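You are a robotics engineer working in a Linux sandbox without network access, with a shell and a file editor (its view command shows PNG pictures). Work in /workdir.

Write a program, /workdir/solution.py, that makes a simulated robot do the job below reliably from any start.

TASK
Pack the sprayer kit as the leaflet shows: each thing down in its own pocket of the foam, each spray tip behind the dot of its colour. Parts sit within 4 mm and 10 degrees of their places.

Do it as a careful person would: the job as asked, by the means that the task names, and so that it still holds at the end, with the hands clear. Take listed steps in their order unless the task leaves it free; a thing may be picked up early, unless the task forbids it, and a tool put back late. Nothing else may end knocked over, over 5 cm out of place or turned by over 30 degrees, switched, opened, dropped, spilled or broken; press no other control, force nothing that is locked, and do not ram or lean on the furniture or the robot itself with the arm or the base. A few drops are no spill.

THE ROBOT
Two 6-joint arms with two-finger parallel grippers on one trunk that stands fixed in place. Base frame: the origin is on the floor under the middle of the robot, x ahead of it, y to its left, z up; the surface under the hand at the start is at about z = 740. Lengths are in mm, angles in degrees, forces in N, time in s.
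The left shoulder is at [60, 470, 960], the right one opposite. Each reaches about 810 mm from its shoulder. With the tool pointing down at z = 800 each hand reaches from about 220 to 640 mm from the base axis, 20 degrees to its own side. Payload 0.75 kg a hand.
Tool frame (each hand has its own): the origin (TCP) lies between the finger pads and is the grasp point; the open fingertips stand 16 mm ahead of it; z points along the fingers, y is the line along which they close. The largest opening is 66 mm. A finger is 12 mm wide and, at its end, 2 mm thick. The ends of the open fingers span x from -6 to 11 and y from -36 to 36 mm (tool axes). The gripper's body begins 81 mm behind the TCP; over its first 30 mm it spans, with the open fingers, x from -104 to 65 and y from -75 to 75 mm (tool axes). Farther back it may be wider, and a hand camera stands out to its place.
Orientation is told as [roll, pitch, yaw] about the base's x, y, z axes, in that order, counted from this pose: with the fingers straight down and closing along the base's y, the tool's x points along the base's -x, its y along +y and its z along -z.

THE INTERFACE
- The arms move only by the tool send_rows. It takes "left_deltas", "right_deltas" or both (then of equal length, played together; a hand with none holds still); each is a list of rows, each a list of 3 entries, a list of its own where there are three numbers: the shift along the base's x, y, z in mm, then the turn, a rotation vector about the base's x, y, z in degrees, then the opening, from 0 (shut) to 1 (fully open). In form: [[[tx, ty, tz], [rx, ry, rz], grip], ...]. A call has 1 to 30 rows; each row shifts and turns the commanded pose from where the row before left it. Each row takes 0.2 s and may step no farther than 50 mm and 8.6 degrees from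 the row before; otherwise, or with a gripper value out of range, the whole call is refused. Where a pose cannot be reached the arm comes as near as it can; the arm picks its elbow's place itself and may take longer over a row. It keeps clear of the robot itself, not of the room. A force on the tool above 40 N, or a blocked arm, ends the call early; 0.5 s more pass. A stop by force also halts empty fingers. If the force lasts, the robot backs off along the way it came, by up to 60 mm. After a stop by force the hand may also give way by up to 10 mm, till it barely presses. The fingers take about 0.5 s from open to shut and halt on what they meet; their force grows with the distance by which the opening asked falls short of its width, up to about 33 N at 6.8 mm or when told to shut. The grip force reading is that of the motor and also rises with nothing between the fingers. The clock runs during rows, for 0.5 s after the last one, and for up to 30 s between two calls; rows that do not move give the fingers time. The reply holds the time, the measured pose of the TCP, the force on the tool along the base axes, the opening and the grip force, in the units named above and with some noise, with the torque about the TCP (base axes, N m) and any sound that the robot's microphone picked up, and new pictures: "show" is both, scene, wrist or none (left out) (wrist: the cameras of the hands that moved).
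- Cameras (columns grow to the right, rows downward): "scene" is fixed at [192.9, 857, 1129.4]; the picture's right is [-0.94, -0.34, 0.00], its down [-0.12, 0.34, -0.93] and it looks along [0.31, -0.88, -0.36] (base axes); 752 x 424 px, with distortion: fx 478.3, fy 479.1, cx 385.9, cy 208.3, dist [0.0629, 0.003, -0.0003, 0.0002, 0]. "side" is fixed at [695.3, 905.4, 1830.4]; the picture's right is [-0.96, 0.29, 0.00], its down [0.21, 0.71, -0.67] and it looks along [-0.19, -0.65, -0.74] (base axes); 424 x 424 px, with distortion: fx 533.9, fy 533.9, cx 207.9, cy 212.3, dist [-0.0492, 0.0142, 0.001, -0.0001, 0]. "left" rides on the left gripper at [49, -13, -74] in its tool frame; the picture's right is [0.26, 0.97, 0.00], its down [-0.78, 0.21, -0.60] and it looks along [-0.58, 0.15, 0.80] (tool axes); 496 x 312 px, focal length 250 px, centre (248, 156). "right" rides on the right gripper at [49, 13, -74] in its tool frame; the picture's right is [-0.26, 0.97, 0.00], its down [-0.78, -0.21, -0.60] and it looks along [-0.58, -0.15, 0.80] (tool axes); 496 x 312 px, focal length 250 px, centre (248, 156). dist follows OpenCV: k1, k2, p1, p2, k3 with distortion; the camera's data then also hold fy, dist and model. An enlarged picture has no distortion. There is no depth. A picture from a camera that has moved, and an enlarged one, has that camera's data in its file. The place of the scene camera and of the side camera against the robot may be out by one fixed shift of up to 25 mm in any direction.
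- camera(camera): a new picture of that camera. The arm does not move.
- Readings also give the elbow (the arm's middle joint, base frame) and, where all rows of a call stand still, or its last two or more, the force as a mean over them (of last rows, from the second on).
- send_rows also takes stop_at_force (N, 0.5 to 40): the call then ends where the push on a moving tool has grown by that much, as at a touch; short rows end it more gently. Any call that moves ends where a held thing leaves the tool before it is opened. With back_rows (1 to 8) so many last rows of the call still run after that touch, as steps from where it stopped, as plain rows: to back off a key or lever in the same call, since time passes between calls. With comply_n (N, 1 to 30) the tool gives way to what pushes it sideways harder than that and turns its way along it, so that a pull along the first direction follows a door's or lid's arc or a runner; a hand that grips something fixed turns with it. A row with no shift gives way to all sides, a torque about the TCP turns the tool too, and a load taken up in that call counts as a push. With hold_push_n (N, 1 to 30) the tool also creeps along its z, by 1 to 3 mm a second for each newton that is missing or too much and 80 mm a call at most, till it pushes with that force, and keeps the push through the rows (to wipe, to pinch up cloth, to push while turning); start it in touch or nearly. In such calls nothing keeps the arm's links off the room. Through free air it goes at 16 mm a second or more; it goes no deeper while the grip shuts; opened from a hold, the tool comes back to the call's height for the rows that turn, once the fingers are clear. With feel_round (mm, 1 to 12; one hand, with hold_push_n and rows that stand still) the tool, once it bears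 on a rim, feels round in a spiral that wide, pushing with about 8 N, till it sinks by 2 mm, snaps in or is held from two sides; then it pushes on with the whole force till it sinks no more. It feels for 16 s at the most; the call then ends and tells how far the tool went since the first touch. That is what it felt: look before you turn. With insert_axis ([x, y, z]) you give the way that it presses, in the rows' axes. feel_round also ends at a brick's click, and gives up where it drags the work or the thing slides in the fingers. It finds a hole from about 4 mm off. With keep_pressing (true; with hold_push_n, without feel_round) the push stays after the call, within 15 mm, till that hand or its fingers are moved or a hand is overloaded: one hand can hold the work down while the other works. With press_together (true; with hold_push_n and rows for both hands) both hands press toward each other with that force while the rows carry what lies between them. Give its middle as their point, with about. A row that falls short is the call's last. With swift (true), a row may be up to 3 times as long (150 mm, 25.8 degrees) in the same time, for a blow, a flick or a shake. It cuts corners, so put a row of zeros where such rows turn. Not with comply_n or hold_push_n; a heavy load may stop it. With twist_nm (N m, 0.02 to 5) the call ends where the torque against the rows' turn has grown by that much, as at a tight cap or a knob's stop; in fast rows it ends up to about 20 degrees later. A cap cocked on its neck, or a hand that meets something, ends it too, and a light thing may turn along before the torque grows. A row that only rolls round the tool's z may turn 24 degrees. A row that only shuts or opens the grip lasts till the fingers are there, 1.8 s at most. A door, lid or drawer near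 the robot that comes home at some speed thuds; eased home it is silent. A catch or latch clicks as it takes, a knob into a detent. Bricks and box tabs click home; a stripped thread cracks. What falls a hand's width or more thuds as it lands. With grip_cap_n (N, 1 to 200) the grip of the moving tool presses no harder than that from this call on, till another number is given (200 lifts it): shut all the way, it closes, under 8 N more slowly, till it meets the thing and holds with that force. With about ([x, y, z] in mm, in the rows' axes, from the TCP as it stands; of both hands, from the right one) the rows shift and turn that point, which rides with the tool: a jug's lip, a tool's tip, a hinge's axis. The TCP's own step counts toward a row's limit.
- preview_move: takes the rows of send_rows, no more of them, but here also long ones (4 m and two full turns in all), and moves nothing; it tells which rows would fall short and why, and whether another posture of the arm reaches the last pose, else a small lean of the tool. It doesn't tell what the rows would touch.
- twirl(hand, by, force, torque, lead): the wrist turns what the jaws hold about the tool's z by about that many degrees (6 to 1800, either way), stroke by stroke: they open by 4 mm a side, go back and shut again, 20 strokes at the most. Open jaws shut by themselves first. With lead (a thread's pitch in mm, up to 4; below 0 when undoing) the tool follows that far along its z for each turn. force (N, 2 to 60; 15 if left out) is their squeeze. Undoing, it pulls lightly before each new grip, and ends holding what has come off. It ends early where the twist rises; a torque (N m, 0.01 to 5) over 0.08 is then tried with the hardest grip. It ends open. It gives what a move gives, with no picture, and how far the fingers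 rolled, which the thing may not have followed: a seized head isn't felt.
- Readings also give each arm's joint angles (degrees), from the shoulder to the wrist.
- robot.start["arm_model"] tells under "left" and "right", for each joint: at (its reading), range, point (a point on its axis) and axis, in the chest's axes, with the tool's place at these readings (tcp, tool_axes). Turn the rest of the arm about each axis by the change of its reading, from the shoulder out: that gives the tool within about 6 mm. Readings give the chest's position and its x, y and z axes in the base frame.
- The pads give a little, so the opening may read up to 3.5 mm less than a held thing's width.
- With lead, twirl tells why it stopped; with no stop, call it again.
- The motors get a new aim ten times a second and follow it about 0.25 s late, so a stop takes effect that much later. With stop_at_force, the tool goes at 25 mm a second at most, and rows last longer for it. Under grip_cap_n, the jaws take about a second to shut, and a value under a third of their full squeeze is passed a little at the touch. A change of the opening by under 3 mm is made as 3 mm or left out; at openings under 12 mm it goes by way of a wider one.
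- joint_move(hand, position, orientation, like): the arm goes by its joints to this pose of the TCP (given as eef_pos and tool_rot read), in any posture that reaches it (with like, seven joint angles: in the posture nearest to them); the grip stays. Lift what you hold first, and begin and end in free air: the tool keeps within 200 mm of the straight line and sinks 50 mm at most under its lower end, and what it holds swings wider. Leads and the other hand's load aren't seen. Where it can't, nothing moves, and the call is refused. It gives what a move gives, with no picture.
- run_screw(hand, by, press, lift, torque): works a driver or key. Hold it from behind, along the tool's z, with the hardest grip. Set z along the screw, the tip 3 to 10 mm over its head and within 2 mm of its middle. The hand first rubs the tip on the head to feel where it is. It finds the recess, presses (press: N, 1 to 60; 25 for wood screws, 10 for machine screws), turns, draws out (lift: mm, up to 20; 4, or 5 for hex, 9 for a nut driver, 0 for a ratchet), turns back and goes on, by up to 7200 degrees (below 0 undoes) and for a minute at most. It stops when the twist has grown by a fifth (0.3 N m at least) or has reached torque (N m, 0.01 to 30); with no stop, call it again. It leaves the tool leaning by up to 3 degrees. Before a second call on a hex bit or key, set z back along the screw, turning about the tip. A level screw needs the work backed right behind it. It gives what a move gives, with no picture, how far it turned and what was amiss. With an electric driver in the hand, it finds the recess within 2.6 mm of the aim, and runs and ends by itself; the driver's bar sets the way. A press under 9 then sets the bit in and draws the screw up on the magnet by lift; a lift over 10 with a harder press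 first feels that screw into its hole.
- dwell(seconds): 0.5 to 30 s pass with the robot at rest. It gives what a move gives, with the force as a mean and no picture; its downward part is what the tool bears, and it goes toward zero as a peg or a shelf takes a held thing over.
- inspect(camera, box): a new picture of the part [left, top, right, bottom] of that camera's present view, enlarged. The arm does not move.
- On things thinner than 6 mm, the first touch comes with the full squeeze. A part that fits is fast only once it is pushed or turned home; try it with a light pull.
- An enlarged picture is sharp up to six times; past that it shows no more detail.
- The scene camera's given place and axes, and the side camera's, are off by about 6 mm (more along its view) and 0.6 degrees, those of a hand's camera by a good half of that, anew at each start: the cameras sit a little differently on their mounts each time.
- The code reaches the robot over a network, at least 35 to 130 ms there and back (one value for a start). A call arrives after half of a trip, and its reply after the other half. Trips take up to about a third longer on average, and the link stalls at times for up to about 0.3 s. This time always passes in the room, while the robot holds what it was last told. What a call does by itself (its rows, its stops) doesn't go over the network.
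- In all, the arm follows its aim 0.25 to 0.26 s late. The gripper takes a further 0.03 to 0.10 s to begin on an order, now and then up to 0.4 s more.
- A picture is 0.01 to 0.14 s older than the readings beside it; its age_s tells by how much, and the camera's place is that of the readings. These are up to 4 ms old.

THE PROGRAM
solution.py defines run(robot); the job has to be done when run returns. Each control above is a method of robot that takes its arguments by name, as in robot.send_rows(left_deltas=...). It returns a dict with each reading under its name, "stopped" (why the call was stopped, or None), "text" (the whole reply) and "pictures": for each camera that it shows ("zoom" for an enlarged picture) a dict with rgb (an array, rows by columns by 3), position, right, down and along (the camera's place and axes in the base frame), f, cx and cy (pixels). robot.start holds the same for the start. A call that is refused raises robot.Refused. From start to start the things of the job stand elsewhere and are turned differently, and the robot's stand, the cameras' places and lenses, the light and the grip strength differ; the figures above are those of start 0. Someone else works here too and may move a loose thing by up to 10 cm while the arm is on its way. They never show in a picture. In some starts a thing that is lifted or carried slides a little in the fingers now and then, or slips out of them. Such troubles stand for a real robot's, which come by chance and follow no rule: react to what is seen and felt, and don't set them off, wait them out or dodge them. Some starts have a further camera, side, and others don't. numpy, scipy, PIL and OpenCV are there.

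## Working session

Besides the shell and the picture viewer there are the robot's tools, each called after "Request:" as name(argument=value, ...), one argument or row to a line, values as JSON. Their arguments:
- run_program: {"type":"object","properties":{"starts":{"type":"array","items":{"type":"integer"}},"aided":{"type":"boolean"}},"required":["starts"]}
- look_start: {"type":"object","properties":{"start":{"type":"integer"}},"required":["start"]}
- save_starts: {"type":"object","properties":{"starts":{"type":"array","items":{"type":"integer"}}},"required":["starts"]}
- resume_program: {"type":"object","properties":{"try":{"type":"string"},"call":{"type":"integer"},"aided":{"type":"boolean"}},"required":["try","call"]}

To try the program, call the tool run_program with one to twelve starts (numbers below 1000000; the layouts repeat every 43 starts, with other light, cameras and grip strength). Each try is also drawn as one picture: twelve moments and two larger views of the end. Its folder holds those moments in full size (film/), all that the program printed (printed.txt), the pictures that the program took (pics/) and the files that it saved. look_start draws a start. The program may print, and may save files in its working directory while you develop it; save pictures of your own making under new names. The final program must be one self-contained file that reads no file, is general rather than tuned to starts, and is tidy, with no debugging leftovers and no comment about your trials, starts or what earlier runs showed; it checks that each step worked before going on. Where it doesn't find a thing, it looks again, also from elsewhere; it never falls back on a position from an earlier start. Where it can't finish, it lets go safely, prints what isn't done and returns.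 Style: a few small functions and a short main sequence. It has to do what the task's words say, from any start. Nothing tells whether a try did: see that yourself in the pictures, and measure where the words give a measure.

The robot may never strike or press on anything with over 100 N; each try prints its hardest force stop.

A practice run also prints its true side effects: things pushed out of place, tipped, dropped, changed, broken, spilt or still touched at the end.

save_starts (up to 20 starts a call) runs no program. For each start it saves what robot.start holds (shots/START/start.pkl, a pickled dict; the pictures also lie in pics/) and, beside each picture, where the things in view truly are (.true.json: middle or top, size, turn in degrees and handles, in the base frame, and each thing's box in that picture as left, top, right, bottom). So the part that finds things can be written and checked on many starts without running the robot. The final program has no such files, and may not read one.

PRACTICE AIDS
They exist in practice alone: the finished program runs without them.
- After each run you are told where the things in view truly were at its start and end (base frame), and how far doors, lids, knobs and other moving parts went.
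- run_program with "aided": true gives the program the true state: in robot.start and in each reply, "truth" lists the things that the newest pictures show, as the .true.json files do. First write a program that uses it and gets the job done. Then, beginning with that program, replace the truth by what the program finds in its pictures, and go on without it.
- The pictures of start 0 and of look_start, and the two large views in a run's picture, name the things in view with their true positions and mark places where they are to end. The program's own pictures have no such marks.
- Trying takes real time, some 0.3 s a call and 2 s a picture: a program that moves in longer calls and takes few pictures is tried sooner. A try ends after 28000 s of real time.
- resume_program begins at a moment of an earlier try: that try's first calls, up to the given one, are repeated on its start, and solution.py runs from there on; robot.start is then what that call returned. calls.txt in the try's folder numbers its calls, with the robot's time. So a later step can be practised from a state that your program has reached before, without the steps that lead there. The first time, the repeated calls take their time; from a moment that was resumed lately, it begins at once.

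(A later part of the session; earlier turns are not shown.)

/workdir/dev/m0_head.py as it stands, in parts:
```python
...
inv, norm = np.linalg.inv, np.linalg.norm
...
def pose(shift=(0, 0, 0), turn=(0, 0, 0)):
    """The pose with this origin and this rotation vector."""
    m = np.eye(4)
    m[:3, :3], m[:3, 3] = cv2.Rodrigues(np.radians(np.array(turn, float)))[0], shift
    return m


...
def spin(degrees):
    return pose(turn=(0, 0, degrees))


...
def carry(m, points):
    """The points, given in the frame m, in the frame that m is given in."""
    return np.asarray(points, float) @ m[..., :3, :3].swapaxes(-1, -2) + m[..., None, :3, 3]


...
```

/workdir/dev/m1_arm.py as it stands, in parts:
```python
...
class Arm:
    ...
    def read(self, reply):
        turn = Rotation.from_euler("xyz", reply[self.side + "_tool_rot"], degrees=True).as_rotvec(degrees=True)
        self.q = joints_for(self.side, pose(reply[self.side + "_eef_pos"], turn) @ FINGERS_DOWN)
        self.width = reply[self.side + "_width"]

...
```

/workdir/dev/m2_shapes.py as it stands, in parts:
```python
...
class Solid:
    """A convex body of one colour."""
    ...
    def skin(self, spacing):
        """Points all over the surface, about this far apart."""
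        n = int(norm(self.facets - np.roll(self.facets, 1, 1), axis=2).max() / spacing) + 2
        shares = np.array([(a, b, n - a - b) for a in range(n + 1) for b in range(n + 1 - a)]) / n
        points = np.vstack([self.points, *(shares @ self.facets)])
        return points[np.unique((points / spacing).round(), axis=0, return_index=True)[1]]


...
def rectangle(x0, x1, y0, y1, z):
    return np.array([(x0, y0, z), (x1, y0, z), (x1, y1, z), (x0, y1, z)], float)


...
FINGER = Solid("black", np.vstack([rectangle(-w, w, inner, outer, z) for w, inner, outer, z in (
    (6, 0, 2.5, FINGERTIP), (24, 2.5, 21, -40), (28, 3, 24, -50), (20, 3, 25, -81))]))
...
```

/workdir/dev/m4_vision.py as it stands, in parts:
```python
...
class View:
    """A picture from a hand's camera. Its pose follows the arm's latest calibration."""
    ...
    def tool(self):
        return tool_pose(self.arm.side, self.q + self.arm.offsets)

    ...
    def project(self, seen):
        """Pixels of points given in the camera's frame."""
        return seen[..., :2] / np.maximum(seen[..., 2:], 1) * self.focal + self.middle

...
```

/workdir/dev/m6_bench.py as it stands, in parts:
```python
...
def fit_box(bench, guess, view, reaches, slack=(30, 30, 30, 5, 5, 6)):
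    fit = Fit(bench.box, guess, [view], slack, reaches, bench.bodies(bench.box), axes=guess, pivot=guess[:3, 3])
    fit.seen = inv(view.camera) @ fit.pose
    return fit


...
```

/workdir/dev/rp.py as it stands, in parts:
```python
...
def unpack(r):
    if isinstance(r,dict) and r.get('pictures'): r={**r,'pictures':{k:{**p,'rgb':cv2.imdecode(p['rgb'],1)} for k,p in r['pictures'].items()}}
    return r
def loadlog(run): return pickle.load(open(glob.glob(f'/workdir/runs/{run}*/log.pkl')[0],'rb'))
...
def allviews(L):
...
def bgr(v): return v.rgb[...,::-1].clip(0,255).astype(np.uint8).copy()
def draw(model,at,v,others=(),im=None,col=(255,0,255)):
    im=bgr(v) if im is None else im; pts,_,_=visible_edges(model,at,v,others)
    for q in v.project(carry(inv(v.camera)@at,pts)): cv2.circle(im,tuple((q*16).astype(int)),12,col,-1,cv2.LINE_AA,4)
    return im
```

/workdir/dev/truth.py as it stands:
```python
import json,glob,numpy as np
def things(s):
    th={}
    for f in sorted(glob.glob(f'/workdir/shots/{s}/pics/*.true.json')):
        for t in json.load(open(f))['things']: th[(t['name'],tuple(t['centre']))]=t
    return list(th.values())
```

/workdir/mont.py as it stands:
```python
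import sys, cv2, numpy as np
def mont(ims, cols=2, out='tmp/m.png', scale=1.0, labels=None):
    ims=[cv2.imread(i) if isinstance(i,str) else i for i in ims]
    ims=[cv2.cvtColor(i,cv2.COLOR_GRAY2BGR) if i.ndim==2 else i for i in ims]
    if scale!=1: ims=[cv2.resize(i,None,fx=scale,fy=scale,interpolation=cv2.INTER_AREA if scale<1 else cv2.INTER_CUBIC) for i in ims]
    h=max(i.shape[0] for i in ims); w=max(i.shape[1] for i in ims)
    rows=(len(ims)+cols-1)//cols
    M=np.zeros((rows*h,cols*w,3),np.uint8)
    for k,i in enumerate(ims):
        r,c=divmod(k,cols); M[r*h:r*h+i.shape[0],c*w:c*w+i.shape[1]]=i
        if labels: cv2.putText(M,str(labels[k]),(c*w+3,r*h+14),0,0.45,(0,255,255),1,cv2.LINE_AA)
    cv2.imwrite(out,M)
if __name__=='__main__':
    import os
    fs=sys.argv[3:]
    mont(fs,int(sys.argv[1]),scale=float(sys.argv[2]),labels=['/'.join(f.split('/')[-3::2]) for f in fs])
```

Request:
run_program(
  starts=[3,4,5,8,16],
  aided=true,
)

```text
start 3: the program ran to its end; ended at 242 s after 86 calls; force stops 0; side effects: none; picture: runs/019_start3/film.png
truly, at the start (base frame, mm): kit box middle [407.0, -79.0, 772.0], turned -85.0 degrees; cordless sprayer middle [521.0, 282.0, 764.0], turned -93.0 degrees; refill bottle middle [414.0, 244.0, 762.0], turned -92.0 degrees; refill bottle middle [352.0, 170.0, 762.0], turned -92.0 degrees; cleaning brush middle [301.0, 354.0, 748.0], turned -105.0 degrees; spare battery middle [604.0, -331.0, 749.0], turned -97.0 degrees; banded cable hank middle [311.0, 227.0, 749.0], turned -178.0 degrees; small funnel middle [584.0, -537.0, 762.0], turned -6.0 degrees; dosing cup middle [495.0, -404.0, 761.0], turned -37.0 degrees; charging adaptor middle [423.0, -475.0, 761.0], turned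 108.0 degrees; spray tip middle [414.0, -363.0, 755.0], turned -117.0 degrees; spray tip middle [581.0, -441.0, 755.0], turned 126.0 degrees; spray tip middle [458.0, -313.0, 755.0], turned 3.0 degrees; spare filter middle [245.0, -490.0, 749.0], turned -91.0 degrees; spare filter middle [509.0, -558.0, 756.0], turned -175.0 degrees; kitting board middle [319.0, -429.0, 746.0], turned -90.0 degrees
truly, at the end (base frame, mm): kit box middle [407.0, -79.0, 772.0], turned -85.0 degrees; cordless sprayer middle [521.0, 282.0, 764.0], turned -93.0 degrees; refill bottle middle [414.0, 244.0, 762.0], turned -92.0 degrees; refill bottle middle [352.0, 170.0, 762.0], turned -92.0 degrees; cleaning brush middle [301.0, 354.0, 748.0], turned -105.0 degrees; spare battery middle [604.0, -331.0, 749.0], turned -97.0 degrees; banded cable hank middle [311.0, 227.0, 749.0], turned -178.0 degrees; small funnel middle [584.0, -537.0, 762.0], turned -6.0 degrees; dosing cup middle [495.0, -404.0, 761.0], turned -37.0 degrees; charging adaptor middle [423.0, -475.0, 761.0], turned 108.0 degrees; spray tip middle [414.0, -363.0, 755.0], turned -117.0 degrees; spray tip middle [581.0, -441.0, 755.0], turned 126.0 degrees; spray tip middle [458.0, -313.0, 755.0], turned 3.0 degrees; spare filter middle [245.0, -490.0, 749.0], turned -91.0 degrees; spare filter middle [509.0, -558.0, 756.0], turned -175.0 degrees; kitting board middle [319.0, -429.0, 746.0], turned -90.0 degrees
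left 2 10; right 14 22; rms 1.42 box [0.2 1.6] 0.5275411199400395
cpu 16 s, 87 calls

start 4: the program ran to its end; ended at 236 s after 84 calls; force stops 0; side effects: none; picture: runs/019_start4/film.png
truly, at the start (base frame, mm): kit box middle [487.0, -28.0, 772.0], turned 2.0 degrees; cordless sprayer middle [582.0, 291.0, 764.0], turned -84.0 degrees; refill bottle middle [565.0, 196.0, 762.0], turned -80.0 degrees; refill bottle middle [365.0, 237.0, 762.0], turned 49.0 degrees; cleaning brush middle [455.0, 333.0, 748.0], turned 89.0 degrees; spare battery middle [527.0, -237.0, 749.0], turned -21.0 degrees; banded cable hank middle [351.0, 366.0, 749.0], turned 95.0 degrees; small funnel middle [576.0, -369.0, 762.0], turned -102.0 degrees; dosing cup middle [612.0, -604.0, 761.0], turned -30.0 degrees; charging adaptor middle [484.0, -416.0, 761.0], turned -11.0 degrees; spray tip middle [474.0, -484.0, 755.0], turned -9.0 degrees; spray tip middle [658.0, -512.0, 755.0], turned 133.0 degrees; spray tip middle [611.0, -254.0, 755.0], turned -114.0 degrees; spare filter middle [412.0, -511.0, 764.0], turned -162.0 degrees; spare filter middle [296.0, -349.0, 756.0], turned -156.0 degrees; kitting board middle [378.0, -410.0, 746.0], turned -90.0 degrees
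truly, at the end (base frame, mm): kit box middle [487.0, -28.0, 772.0], turned 2.0 degrees; cordless sprayer middle [582.0, 291.0, 764.0], turned -84.0 degrees; refill bottle middle [565.0, 196.0, 762.0], turned -80.0 degrees; refill bottle middle [365.0, 237.0, 762.0], turned 49.0 degrees; cleaning brush middle [455.0, 333.0, 748.0], turned 89.0 degrees; spare battery middle [527.0, -237.0, 749.0], turned -21.0 degrees; banded cable hank middle [351.0, 366.0, 749.0], turned 95.0 degrees; small funnel middle [576.0, -369.0, 762.0], turned -102.0 degrees; dosing cup middle [612.0, -604.0, 761.0], turned -30.0 degrees; charging adaptor middle [484.0, -416.0, 761.0], turned -11.0 degrees; spray tip middle [474.0, -484.0, 755.0], turned -9.0 degrees; spray tip middle [658.0, -512.0, 755.0], turned 133.0 degrees; spray tip middle [611.0, -254.0, 755.0], turned -114.0 degrees; spare filter middle [412.0, -511.0, 764.0], turned -162.0 degrees; spare filter middle [296.0, -349.0, 756.0], turned -156.0 degrees; kitting board middle [378.0, -410.0, 746.0], turned -90.0 degrees
left 3 11; right 14 22; rms 3.55 box [-3.8 -3.1] 0.1099900860140326
cpu 16 s, 85 calls

start 5: the program ran to its end; ended at 207 s after 81 calls; force stops 0; side effects: none; picture: runs/019_start5/film.png
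truly, at the start (base frame, mm): kit box middle [483.0, -81.0, 772.0], turned -89.0 degrees; cordless sprayer middle [568.0, 275.0, 764.0], turned -90.0 degrees; refill bottle middle [461.0, 181.0, 762.0], turned -119.0 degrees; refill bottle middle [337.0, 233.0, 762.0], turned 117.0 degrees; cleaning brush middle [399.0, 402.0, 748.0], turned 39.0 degrees; spare battery middle [330.0, -456.0, 757.0], turned 50.0 degrees; banded cable hank middle [247.0, 227.0, 749.0], turned -86.0 degrees; small funnel middle [605.0, -332.0, 762.0], turned -165.0 degrees; dosing cup middle [596.0, -416.0, 761.0], turned -18.0 degrees; charging adaptor middle [524.0, -337.0, 761.0], turned -146.0 degrees; spray tip middle [504.0, -400.0, 755.0], turned -139.0 degrees; spray tip middle [579.0, -524.0, 755.0], turned -102.0 degrees; spray tip middle [307.0, -292.0, 755.0], turned -63.0 degrees; spare filter middle [520.0, -512.0, 756.0], turned 20.0 degrees; spare filter middle [296.0, -209.0, 756.0], turned 63.0 degrees; kitting board middle [340.0, -453.0, 746.0], turned -105.0 degrees
truly, at the end (base frame, mm): kit box middle [483.0, -81.0, 772.0], turned -89.0 degrees; cordless sprayer middle [568.0, 275.0, 764.0], turned -90.0 degrees; refill bottle middle [461.0, 181.0, 762.0], turned -119.0 degrees; refill bottle middle [337.0, 233.0, 762.0], turned 117.0 degrees; cleaning brush middle [399.0, 402.0, 748.0], turned 39.0 degrees; spare battery middle [330.0, -456.0, 757.0], turned 50.0 degrees; banded cable hank middle [247.0, 227.0, 749.0], turned -86.0 degrees; small funnel middle [605.0, -332.0, 762.0], turned -165.0 degrees; dosing cup middle [596.0, -416.0, 761.0], turned -18.0 degrees; charging adaptor middle [524.0, -337.0, 761.0], turned -146.0 degrees; spray tip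 middle [504.0, -400.0, 755.0], turned -139.0 degrees; spray tip middle [579.0, -524.0, 755.0], turned -102.0 degrees; spray tip middle [307.0, -292.0, 755.0], turned -63.0 degrees; spare filter middle [520.0, -512.0, 756.0], turned 20.0 degrees; spare filter middle [296.0, -209.0, 756.0], turned 63.0 degrees; kitting board middle [340.0, -453.0, 746.0], turned -105.0 degrees
left 3 11; right 15 23; rms 0.85 box [-4.2  0.7] -0.14566141811837952
cpu 15 s, 82 calls

start 8: the program ran to its end; ended at 146 s after 60 calls; force stops 1, the hardest at 40 N; side effects: none; picture: runs/019_start8/film.png
truly, at the start (base frame, mm): kit box middle [389.0, 19.0, 772.0], turned 82.0 degrees; cordless sprayer middle [468.0, 355.0, 764.0], turned -90.0 degrees; refill bottle middle [414.0, 287.0, 762.0], turned -75.0 degrees; refill bottle middle [287.0, 280.0, 762.0], turned -92.0 degrees; cleaning brush middle [268.0, 492.0, 748.0], turned -62.0 degrees; spare battery middle [239.0, -523.0, 749.0], turned -170.0 degrees; banded cable hank middle [305.0, 387.0, 749.0], turned -86.0 degrees; small funnel middle [487.0, -493.0, 762.0], turned 12.0 degrees; dosing cup middle [539.0, -274.0, 761.0], turned -112.0 degrees; charging adaptor middle [375.0, -443.0, 761.0], turned 127.0 degrees; spray tip middle [400.0, -280.0, 755.0], turned -108.0 degrees; spray tip middle [522.0, -398.0, 755.0], turned -76.0 degrees; spray tip middle [421.0, -213.0, 755.0], turned -77.0 degrees; spare filter middle [310.0, -501.0, 756.0], turned 61.0 degrees; spare filter middle [202.0, -225.0, 749.0], turned -91.0 degrees; kitting board middle [278.0, -310.0, 746.0], turned -90.0 degrees
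truly, at the end (base frame, mm): kit box middle [389.0, 19.0, 772.0], turned 82.0 degrees; cordless sprayer middle [468.0, 355.0, 764.0], turned -90.0 degrees; refill bottle middle [414.0, 287.0, 762.0], turned -75.0 degrees; refill bottle middle [287.0, 280.0, 762.0], turned -92.0 degrees; cleaning brush middle [268.0, 492.0, 748.0], turned -62.0 degrees; spare battery middle [239.0, -523.0, 749.0], turned -170.0 degrees; banded cable hank middle [305.0, 387.0, 749.0], turned -86.0 degrees; small funnel middle [487.0, -493.0, 762.0], turned 12.0 degrees; dosing cup middle [539.0, -274.0, 761.0], turned -112.0 degrees; charging adaptor middle [375.0, -443.0, 761.0], turned 127.0 degrees; spray tip middle [400.0, -280.0, 755.0], turned -108.0 degrees; spray tip middle [522.0, -398.0, 755.0], turned -76.0 degrees; spray tip middle [421.0, -213.0, 755.0], turned -77.0 degrees; spare filter middle [310.0, -501.0, 756.0], turned 61.0 degrees; spare filter middle [202.0, -225.0, 749.0], turned -91.0 degrees; closed sprayer carton middle [743.0, -403.0, 842.0], turned -89.0 degrees
left 4 12; Traceback (most recent call last):
  File "solution.py", line 753, in run
    try: _run(_Log(robot))
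         ~~~~^^^^^^^^^^^^^
  File "solution.py", line 718, in run
    views = survey(bench, arm)
  File "solution.py", line 653, in survey
    return [look_at(bench, arm, (x, side * y, TABLE), 420) for x, y in route]
            ~~~~~~~^^^^^^^^^^^^^^^^^^^^^^^^^^^^^^^^^^^^^^^
  File "solution.py", line 644, in look_at
    travel(arm, tools[costs.argmin()], terrain)
    ~~~~~~^^^^^^^^^^^^^^^^^^^^^^^^^^^^^^^^^^^^^
  File "solution.py", line 598, in travel
    arm.step(target, min((0, 3, 6, 10, 16, 24, 34), key=risk))
    ~~~~~~~~^^^^^^^^^^^^^^^^^^^^^^^^^^^^^^^^^^^^^^^^^^^^^^^^^^
  File "solution.py", line 156, in step
    self.send(joint_path(self.q, target, arch, shares) + self.sag + push * self.FRICTION)
    ~~~~~~~~~^^^^^^^^^^^^^^^^^^^^^^^^^^^^^^^^^^^^^^^^^^^^^^^^^^^^^^^^^^^^^^^^^^^^^^^^^^^^
  File "solution.py", line 147, in send
    raise Trouble(f"the {self.side} arm was stopped: {reply['stopped']}")
<run_path>.Trouble: the right arm was stopped: stopped in row 6 (right hand): the force on the tool passed its limit at 40 N (the readings are from after the stop); the commanded pose is now the measured one

cpu 6 s, 61 calls

start 16: the program ran to its end; ended at 225 s after 83 calls; force stops 0; side effects: none; picture: runs/019_start16/film.png
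truly, at the start (base frame, mm): kit box middle [619.0, -82.0, 772.0], turned -87.0 degrees; cordless sprayer middle [661.0, 301.0, 764.0], turned -103.0 degrees; refill bottle middle [616.0, 245.0, 762.0], turned -117.0 degrees; refill bottle middle [418.0, 65.0, 762.0], turned -169.0 degrees; cleaning brush middle [443.0, 195.0, 748.0], turned -117.0 degrees; spare battery middle [507.0, -368.0, 757.0], turned 101.0 degrees; banded cable hank middle [510.0, 232.0, 749.0], turned 99.0 degrees; small funnel middle [576.0, -421.0, 762.0], turned -86.0 degrees; dosing cup middle [588.0, -531.0, 761.0], turned -135.0 degrees; charging adaptor middle [672.0, -469.0, 761.0], turned 93.0 degrees; spray tip middle [587.0, -366.0, 755.0], turned -1.0 degrees; spray tip middle [641.0, -517.0, 755.0], turned -88.0 degrees; spray tip middle [589.0, -299.0, 755.0], turned 62.0 degrees; spare filter middle [691.0, -366.0, 756.0], turned 40.0 degrees; spare filter middle [411.0, -457.0, 756.0], turned -8.0 degrees; kitting board middle [478.0, -410.0, 746.0], turned -90.0 degrees
truly, at the end (base frame, mm): kit box middle [619.0, -82.0, 772.0], turned -87.0 degrees; cordless sprayer middle [661.0, 301.0, 764.0], turned -103.0 degrees; refill bottle middle [616.0, 245.0, 762.0], turned -117.0 degrees; refill bottle middle [418.0, 65.0, 762.0], turned -169.0 degrees; cleaning brush middle [443.0, 195.0, 748.0], turned -117.0 degrees; spare battery middle [507.0, -368.0, 757.0], turned 101.0 degrees; banded cable hank middle [510.0, 232.0, 749.0], turned 99.0 degrees; small funnel middle [576.0, -421.0, 762.0], turned -86.0 degrees; dosing cup middle [588.0, -531.0, 761.0], turned -135.0 degrees; charging adaptor middle [672.0, -469.0, 761.0], turned 93.0 degrees; spray tip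 middle [587.0, -366.0, 755.0], turned -1.0 degrees; spray tip middle [641.0, -517.0, 755.0], turned -88.0 degrees; spray tip middle [589.0, -299.0, 755.0], turned 62.0 degrees; spare filter middle [691.0, -366.0, 756.0], turned 40.0 degrees; spare filter middle [411.0, -457.0, 756.0], turned -8.0 degrees; kitting board middle [478.0, -410.0, 746.0], turned -90.0 degrees
left 1 9; right 12 20; rms 1.05 box [0.7 4.3] 0.853141593817611
cpu 16 s, 84 calls
```

```bash
cd /workdir; cat > dev/v1.py <<'E'
exec(open('dev/rp.py').read())
L=loadlog('019_start8')
for n,k,r in L[-8:]:
    if n=='send_rows': print(len(k.get('right_deltas',[])),r['right_eef_pos'],r['right_joint angles'],r['right_ft_force'],r['left_eef_pos'],r['left_joint angles'],r['right_elbow'])
print(np.array([x[0]+x[1] for x in L[-1][1]['right_deltas']])[:10]); print(L[-1][2]['text'][:600])
E
python3 dev/v1.py
```

```text
15 [441.3, -297.6, 1075.0] [14.5, 6.4, 0.0, 81.8, 21.1, 86.0, 89.1] [16.4, 5.5, 4.0] [299.1, 518.7, 1076.9] [-10.4, -21.5, 0.0, 108.5, -1.3, 93.3, -9.5] [149.9, -447.1, 1251.1]
12 [551.6, -380.2, 1064.1] [4.9, 19.1, 0.0, 65.4, 13.9, 82.5, 77.6] [-11.0, -0.5, -1.9] [299.2, 518.7, 1076.9] [-10.4, -21.5, 0.0, 108.5, -1.3, 93.3, -9.5] [214.0, -456.9, 1224.0]
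13 [575.9, -523.8, 1065.4] [-10.7, 22.1, 0.0, 60.5, 12.5, 82.3, 86.6] [-19.9, 28.2, -12.1] [299.2, 518.8, 1076.9] [-10.4, -21.5, 0.0, 108.5, -1.3, 93.3, -9.5] [225.1, -500.9, 1215.0]
14 [546.2, -518.4, 1069.1] [-11.6, 17.7, 0.0, 66.5, 14.8, 84.1, 82.9] [-17.4, 4.4, -7.5] [299.3, 518.5, 1076.7] [-10.4, -21.5, 0.0, 108.5, -1.3, 93.3, -9.5] [205.0, -500.0, 1228.2]
[[ -9.39   2.06  10.56   0.26  -0.3    0.37]
 [ -6.17  -3.33   0.37   0.4    0.42  -0.23]
 [ -9.98  -5.03   0.55   0.66   0.65  -0.37]
 [-13.31  -6.04   0.62   0.91   0.82  -0.49]
 [-15.93  -6.28   0.58   1.12   0.92  -0.58]
 [-17.63  -5.81   0.44   1.28   0.94  -0.63]
 [-18.26  -4.81   0.23   1.37   0.88  -0.65]
 [-17.75  -3.53   0.     1.37   0.78  -0.64]
 [-16.13  -2.25  -0.19   1.29   0.64  -0.58]
 [-13.55  -1.2   -0.31   1.12   0.48  -0.5 ]]
time_s: 146.3
left_eef_pos: [299.3, 518.5, 1076.7]
left_tool_rot: [1.2, 0.5, 1.1]
left_ft_force: [-0.3, 0.4, -0.5]
left_torque: [-0.02, -0.12, 0.0]
left_width: 0.0
left_grasp_force: 22.7
left_joint angles: [-10.4, -21.5, 0.0, 108.5, -1.3, 93.3, -9.5]
left_elbow: [6.8, 459.9, 1261.0]
right_eef_pos: [546.2, -518.4, 1069.1]
right_tool_rot: [13.6, 13.1, -93.0]
right_ft_force: [-17.4, 4.4, -7.5]
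right_torque: [0.07, 0.32, 0.0]
right_width: 0.0
right_grasp_force: 0.1
right_joint angles: [-11.6, 17.7, 0.0, 66.5, 14.8, 84.1, 82.9]
right_elbow: [205.0, -500.0, 1228.2]
right joints allow a turn about th
```

View /workdir/runs/019_start8/film.png

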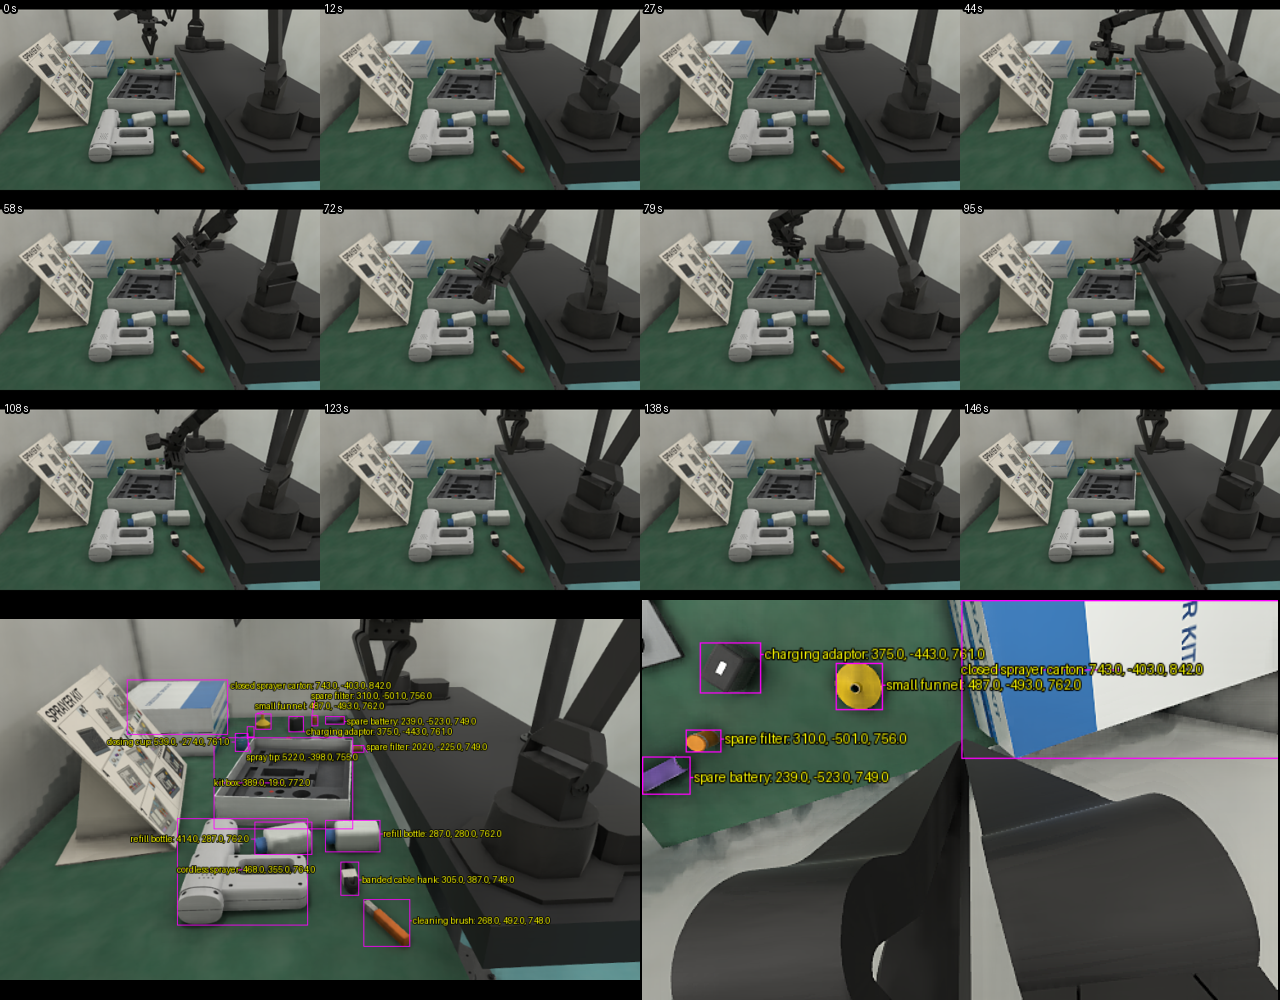

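```bash
cd /workdir; python3 - <<'E'
import sys; sys.path.insert(0,'dev')
from truth import things
for s in range(20):
    T=things(s); print(s,[(t['name'].split()[-1],t['centre'],t['yaw'],t['size'] if s==1 else '') for t in T if any(k in t['name'] for k in('carton','board','leaflet'))][:3], 'miny',min(t['centre'][1] for t in T))
E
python3 - <<'E'
import sys; sys.path.insert(0,'/workdir')
from mont import mont
import glob
f=[x for s in (0,8,5,16,2,13,7,15,18,11) for x in glob.glob(f'/workdir/shots/{s}/pics/000_side.png')]
mont(f,4,out='/workdir/tmp/m.png',scale=.9,labels=[x.split('/')[3] for x in f])
E
```

```text
0 [('board', [428.0, -410.0, 746.0], -90.0, '')] miny -620.0
1 [('board', [265.0, -297.0, 746.0], -96.0, [220.0, 105.0, 13.0])] miny -516.0
2 [('board', [328.0, -460.0, 746.0], -90.0, '')] miny -674.0
3 [('board', [319.0, -429.0, 746.0], -90.0, '')] miny -558.0
4 [('board', [378.0, -410.0, 746.0], -90.0, '')] miny -604.0
5 [('board', [340.0, -453.0, 746.0], -105.0, '')] miny -524.0
6 [('board', [391.0, -317.0, 746.0], -81.0, '')] miny -471.0
7 [('board', [378.0, -310.0, 746.0], -90.0, '')] miny -482.0
8 [('board', [278.0, -310.0, 746.0], -90.0, '')] miny -523.0
9 [('board', [328.0, -310.0, 746.0], -90.0, '')] miny -460.0
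10 [('board', [328.0, -360.0, 746.0], -90.0, '')] miny -516.0
11 [('board', [378.0, -310.0, 746.0], -90.0, '')] miny -456.0
12 [('board', [327.0, -366.0, 746.0], -91.0, '')] miny -441.0
13 [('board', [417.0, -322.0, 746.0], -87.0, '')] miny -524.0
14 [('board', [328.0, -460.0, 746.0], -90.0, '')] miny -661.0
15 [('board', [440.0, -315.0, 746.0], -96.0, '')] miny -450.0
16 [('board', [478.0, -410.0, 746.0], -90.0, '')] miny -531.0
17 [('board', [328.0, -410.0, 746.0], -90.0, '')] miny -608.0
18 [('board', [328.0, -460.0, 746.0], -90.0, '')] miny -628.0
19 [('board', [368.0, -350.0, 746.0], -94.0, '')] miny -492.0
```

View /workdir/tmp/m.png

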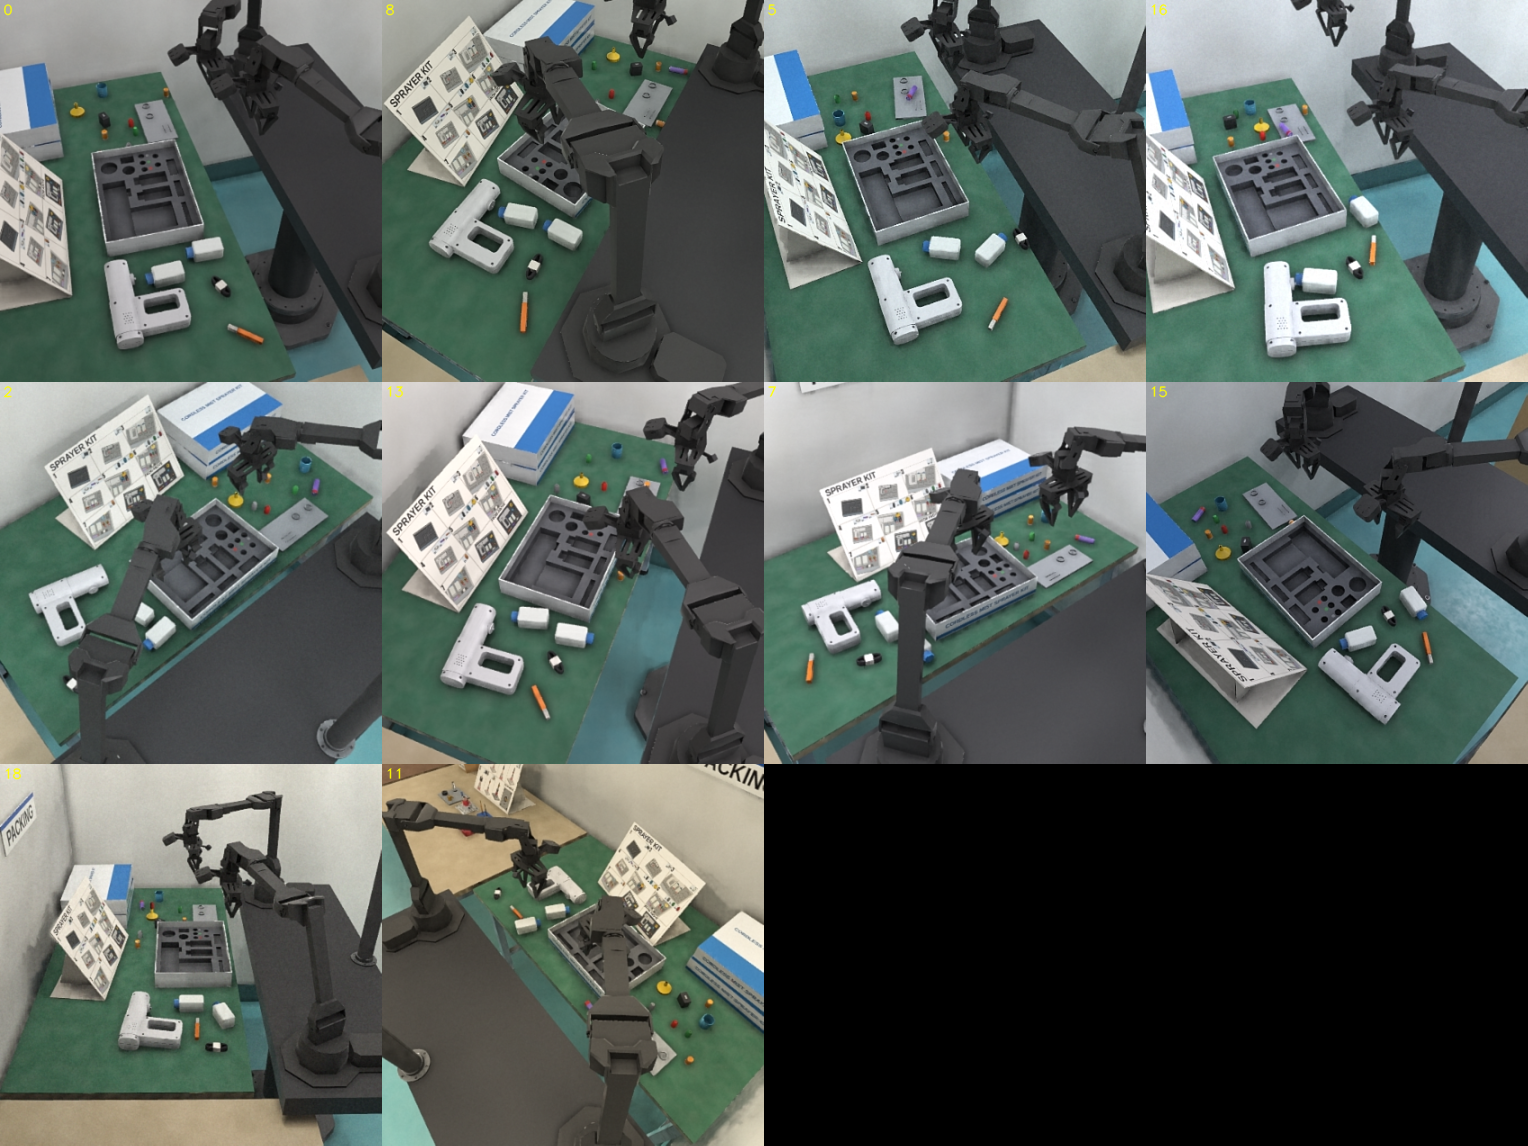

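```bash
cd /workdir; cat > dev/v1.py <<'E'
exec(open('dev/rp.py').read())
b,V=allviews(loadlog('019_start4'))
print([a.offsets for a in b.arms])
for k,v in enumerate(V):
    f=fit_box(b,b.box.pose,v,(5,3,2)); 
    if f.count>100: print(k,v.arm.side[0],'%.2f'%f.quality,f.count,f.change)
mont([draw(b.box,b.box.pose,v) for v in V[:9]+V[9:12]+V[17:26]+V[26:29]],6,scale=.53)
E
python3 dev/v1.py
```

```text
[array([-1.32,  0.27,  0.  ,  2.77, -0.11, -2.6 ]), array([ 1.31,  0.3 , -0.08, -4.56,  1.13,  1.78])]
2 l 0.96 327 [ 0.44 -0.09 -0.03 -0.83 -0.05 -0.02]
3 l 0.99 526 [-0.17 -0.26  0.38 -0.67  0.23 -0.06]
4 l 0.77 146 [-1.48  0.43 10.01 -2.02  1.84 -0.43]
9 l 1.00 183 [-0.27  0.17 -0.39 -0.54  0.14 -0.03]
10 l 0.95 567 [-0.09 -0.35 -0.01 -0.42  0.06  0.04]
11 l 1.00 231 [-0.08 -0.24 -0.37 -0.16  0.15 -0.11]
12 l 0.99 524 [-0.18 -0.54 -0.82 -0.86  0.12 -0.01]
13 l 0.95 527 [ 0.5  -0.25 -0.45 -0.54  0.23 -0.03]
14 l 0.97 331 [ 0.5  -0.39 -1.05 -0.7  -0.04 -0.25]
15 l 1.00 254 [-0.08 -0.11 -0.6  -0.44  0.42  0.05]
16 l 1.00 330 [ 0.25 -0.38 -0.82 -0.24  0.24 -0.07]
19 r 0.98 588 [-0.22 -0.85  0.45  0.13  0.03 -0.03]
20 r 0.98 679 [-0.3  -0.01  0.35  0.5   0.13  0.08]
21 r 1.00 482 [ 0.21 -0.15  0.36  0.7   0.08  0.1 ]
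26 r 1.00 291 [-0.25  0.16 -0.26  0.42  0.16  0.28]
27 r 0.98 587 [-0.1   0.09  0.68  0.41  0.11  0.05]
28 r 1.00 591 [ 0.29 -0.09  0.17  0.45  0.16  0.01]
29 r 0.93 333 [ 0.19  0.12 -0.11  0.27  0.    0.07]
30 r 1.00 277 [ 0.31  0.56 -0.27  0.21  0.05  0.24]
31 r 0.99 501 [-0.31  0.41 -0.13  0.65  0.35  0.12]
32 r 0.94 347 [-0.17 -0.    0.08  0.35  0.19  0.13]
33 r 0.94 308 [-0.44  0.38 -0.07  0.56  0.22  0.1 ]
```

View /workdir/tmp/m.png

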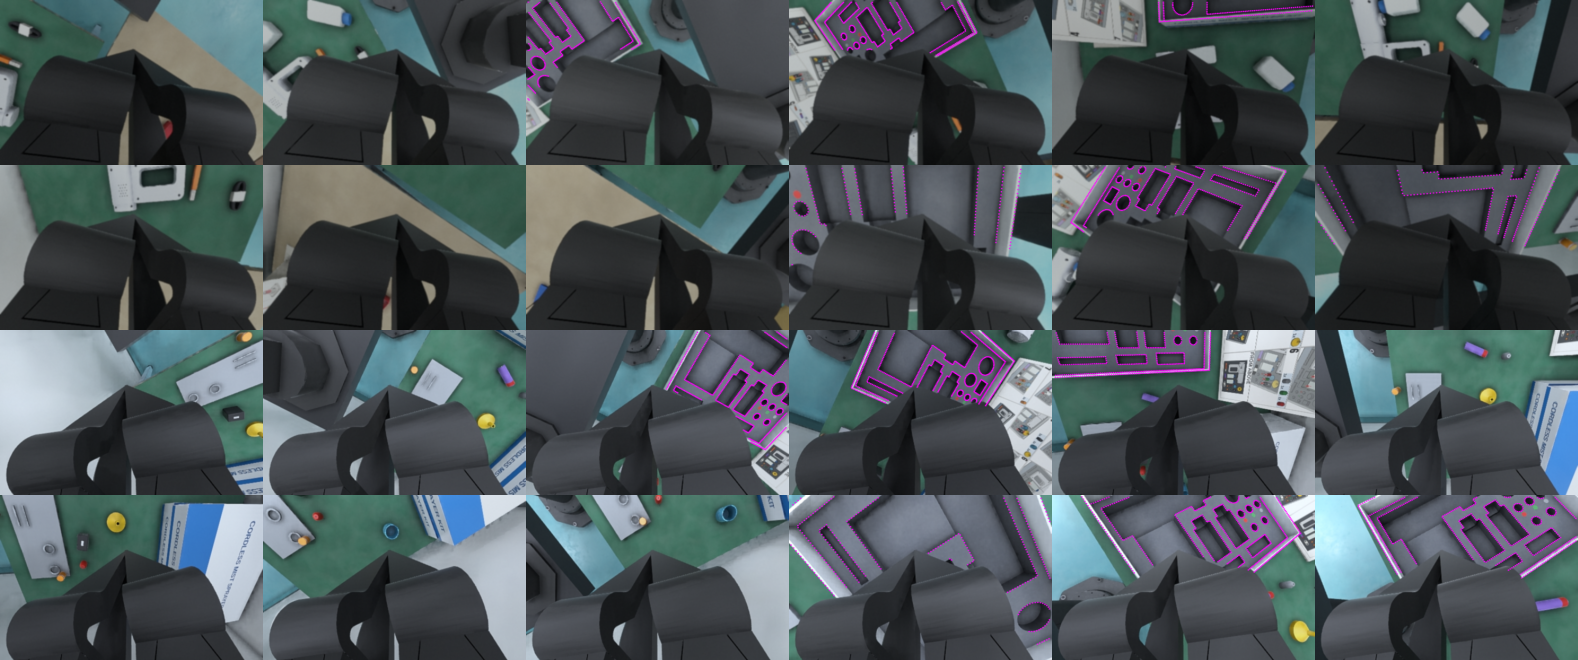

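```bash
cd /workdir; cat > dev/v1.py <<'E'
exec(open('dev/rp.py').read())
b,V=allviews(loadlog('019_start4'))
L=loadlog('019_start4'); st=unpack(L[0][2])
def show(v,parts):
    im=bgr(v); im=(255*(im/255.)**.6).astype(np.uint8)
    for a in (0,180):
      for P in parts:
        pl=v.tool@spin(a)@pose((0,v.opening/2,0)); s=Solid(None,P).skin(1.5); c=carry(inv(v.camera)@pl,s); c=c[c[:,2]>4]
        cv2.polylines(im,[cv2.convexHull(v.project(c).astype(np.int32))],True,(0,255,255),1)
    return im
vs=[V[7],V[17]]
for a in b.arms:
    v=View(a,st['pictures'][a.side]); v.opening=66; vs.append(v)
K=np.vstack([rectangle(-w,w,i,o,z) for w,i,o,z in((6,0,2.5,16.5),(24,2.5,21,-40))])
K2=np.vstack([rectangle(-w,w,i,o,z) for w,i,o,z in((20,2.5,24,-36),(30,2.5,26,-46),(31,3,30,-81))])
mont([show(v,[FINGER.points]) for v in vs]+[show(v,[K,K2]) for v in vs],4,scale=.8)
print([ (inv(a.mount)@a.lens)[:3,3] for a in b.arms])
E
python3 dev/v1.py
```

```text
[array([1.58, 5.09, 2.41]), array([0.79, 0.06, 0.51])]
```

View /workdir/tmp/m.png

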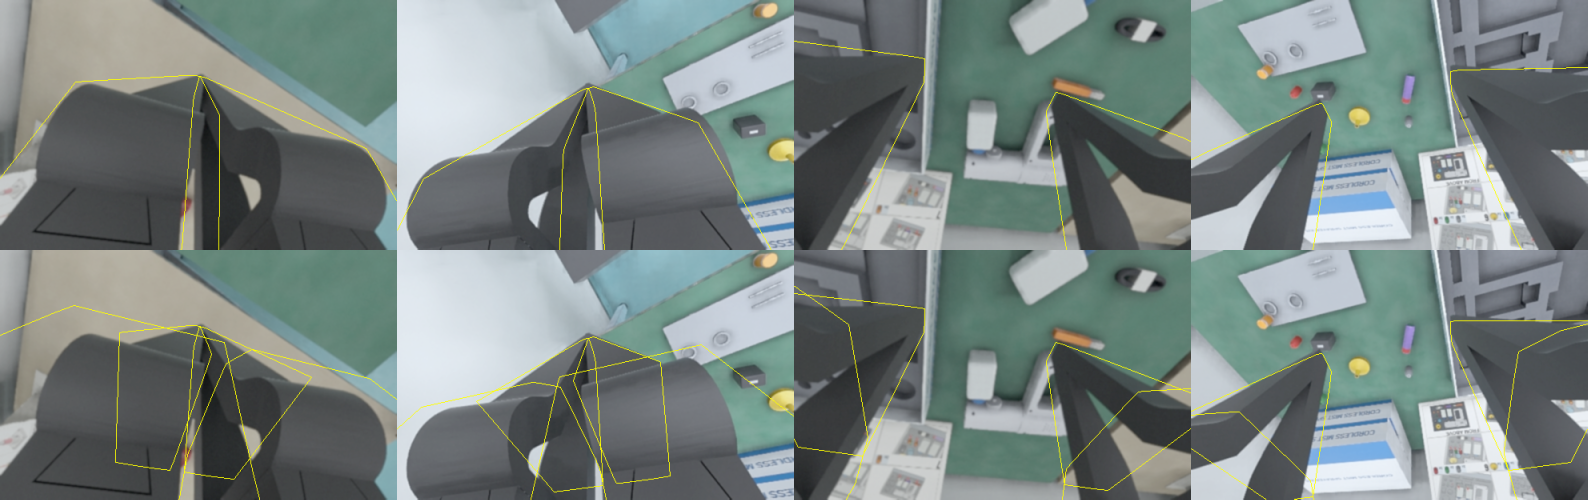

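```bash
cd /workdir; cat > dev/v1.py <<'E'
exec(open('dev/rp.py').read())
from truth import things
S={}
def hsv(rgb): return cv2.cvtColor(np.float32(rgb).reshape(1,-1,3)/255,cv2.COLOR_RGB2HSV)[0]
tabs=[]
for run,s in(('019_start3',3),('019_start4',4),('019_start5',5),('019_start16',16)):
    b,V=allviews(loadlog(run)); T=things(s)
    for v in V:
        h=cv2.cvtColor(v.rgb/255,cv2.COLOR_RGB2HSV); g=(h[...,0]>105)&(h[...,0]<172)&(h[...,1]>.22)&(h[...,2]>.1)
        if g.sum()<2500: continue
        tab=np.median(v.rgb[g],0); tabs.append((s,v.arm.side[0],*tab,*hsv(tab)[0])); im=v.rgb/tab*[62,108,78]
        C=v.camera
        pts=[(t['name'].split()[-1]+(str(k) if 'tip' in t['name'] else ''),np.array(t['centre'])) for k,t in enumerate(T) if 'box' not in t['name']]
        n=0
        for i,(nm,p) in enumerate(pts):
            if nm.startswith('tip'): pts[i]=('tip%d_%d'%(s,n),p); n+=1
        pts+=[('foam',carry(b.box.pose,[(x,y,38)])[0]) for x,y in((-160,-30),(80,10),(-100,90))]
        for nm,p in pts:
            if nm=='sprayer': p=p+[55,0,0]
            if nm=='hank': continue
            c=carry(inv(C),[p]); q=v.project(c)[0]
            if c[0,2]<50 or not(8<q[0]<488 and 8<q[1]<90): continue
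            S.setdefault(nm,[]).append(hsv(im[int(q[1])-1:int(q[1])+2,int(q[0])-1:int(q[0])+2].mean((0,1)))[0])
import collections
d=collections.defaultdict(list)
for t in tabs: d[t[:2]].append(t[2:])
for k in d: print(k,np.median(d[k],0),np.min(d[k],0)[[1,3]],np.max(d[k],0)[[1,3]])
for k in sorted(S): a=np.array(S[k]); print(k,len(a),*np.percentile(a,(10,50,90),axis=0).T)
E
python3 dev/v1.py
```

```text
(3, 'l') [ 71.84 109.1   84.37 141.32   0.34   0.43] [ 83.24 139.23] [132.77 143.12]
(3, 'r') [ 76.73 109.35  81.6  128.49   0.29   0.43] [ 82.45 121.81] [131.68 130.27]
(4, 'l') [ 52.73  87.98  73.33 156.51   0.39   0.35] [ 63.99 154.96] [101.22 157.46]
(4, 'r') [ 69.49 113.5   98.57 160.33   0.38   0.45] [ 90.05 159.41] [132.67 162.25]
(5, 'l') [ 81.09 119.29  95.46 142.22   0.32   0.47] [ 89.74 140.1 ] [142.38 142.88]
(5, 'r') [ 67.61 102.06  85.95 151.92   0.34   0.4 ] [ 82.86 150.94] [130.15 152.51]
(16, 'l') [101.26 152.03 129.13 153.51   0.34   0.6 ] [ 78.88 151.17] [166.97 156.74]
(16, 'r') [ 93.83 135.02 110.48 145.86   0.31   0.53] [ 96.98 144.78] [152.6  147.68]
adaptor 6 [127.89 136.95 138.52] [0.12 0.13 0.2 ] [0.14 0.31 0.79]
battery 9 [134.78 248.14 251.96] [0.15 0.31 0.34] [0.57 0.66 0.78]
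board 6 [139.05 143.93 223.4 ] [0.13 0.15 0.2 ] [0.27 0.68 0.7 ]
bottle 17 [ 95.31 130.09 140.65] [0.13 0.15 0.19] [0.59 0.77 0.94]
brush 7 [30.41 32.55 52.58] [0.45 0.61 0.68] [0.59 0.68 0.77]
cup 4 [188.33 189.11 190.03] [0.4  0.42 0.47] [0.23 0.3  0.38]
filter 18 [38.97 43.91 59.5 ] [0.4  0.53 0.71] [0.43 0.72 0.82]
foam 64 [140.38 145.42 149.65] [0.12 0.14 0.17] [0.27 0.37 0.47]
funnel 5 [ 54.    56.08 105.52] [0.3  0.74 0.83] [0.41 0.55 0.79]
sprayer 5 [106.65 135.63 138.44] [0.11 0.14 0.16] [0.73 0.82 0.89]
tip16_0 1 [8.99 8.99 8.99] [0.69 0.69 0.69] [0.41 0.41 0.41]
tip16_1 2 [128.99 129.83 130.67] [0.61 0.62 0.63] [0.33 0.33 0.33]
tip16_2 3 [132.9  133.75 137.54] [0.16 0.17 0.17] [0.38 0.41 0.46]
tip3_0 2 [6.87 7.92 8.97] [0.52 0.65 0.77] [0.45 0.54 0.62]
tip3_1 1 [128.66 128.66 128.66] [0.6 0.6 0.6] [0.49 0.49 0.49]
tip3_2 1 [138.08 138.08 138.08] [0.14 0.14 0.14] [0.7 0.7 0.7]
tip4_0 2 [ 17.98  64.3  110.62] [0.19 0.45 0.7 ] [0.26 0.36 0.45]
tip4_2 4 [126.03 133.55 136.94] [0.13 0.18 0.18] [0.4  0.5  0.58]
tip5_1 2 [127.43 127.54 127.65] [0.53 0.54 0.55] [0.48 0.55 0.62]
tip5_2 2 [129.13 133.58 138.02] [0.13 0.14 0.15] [0.42 0.51 0.6 ]
```

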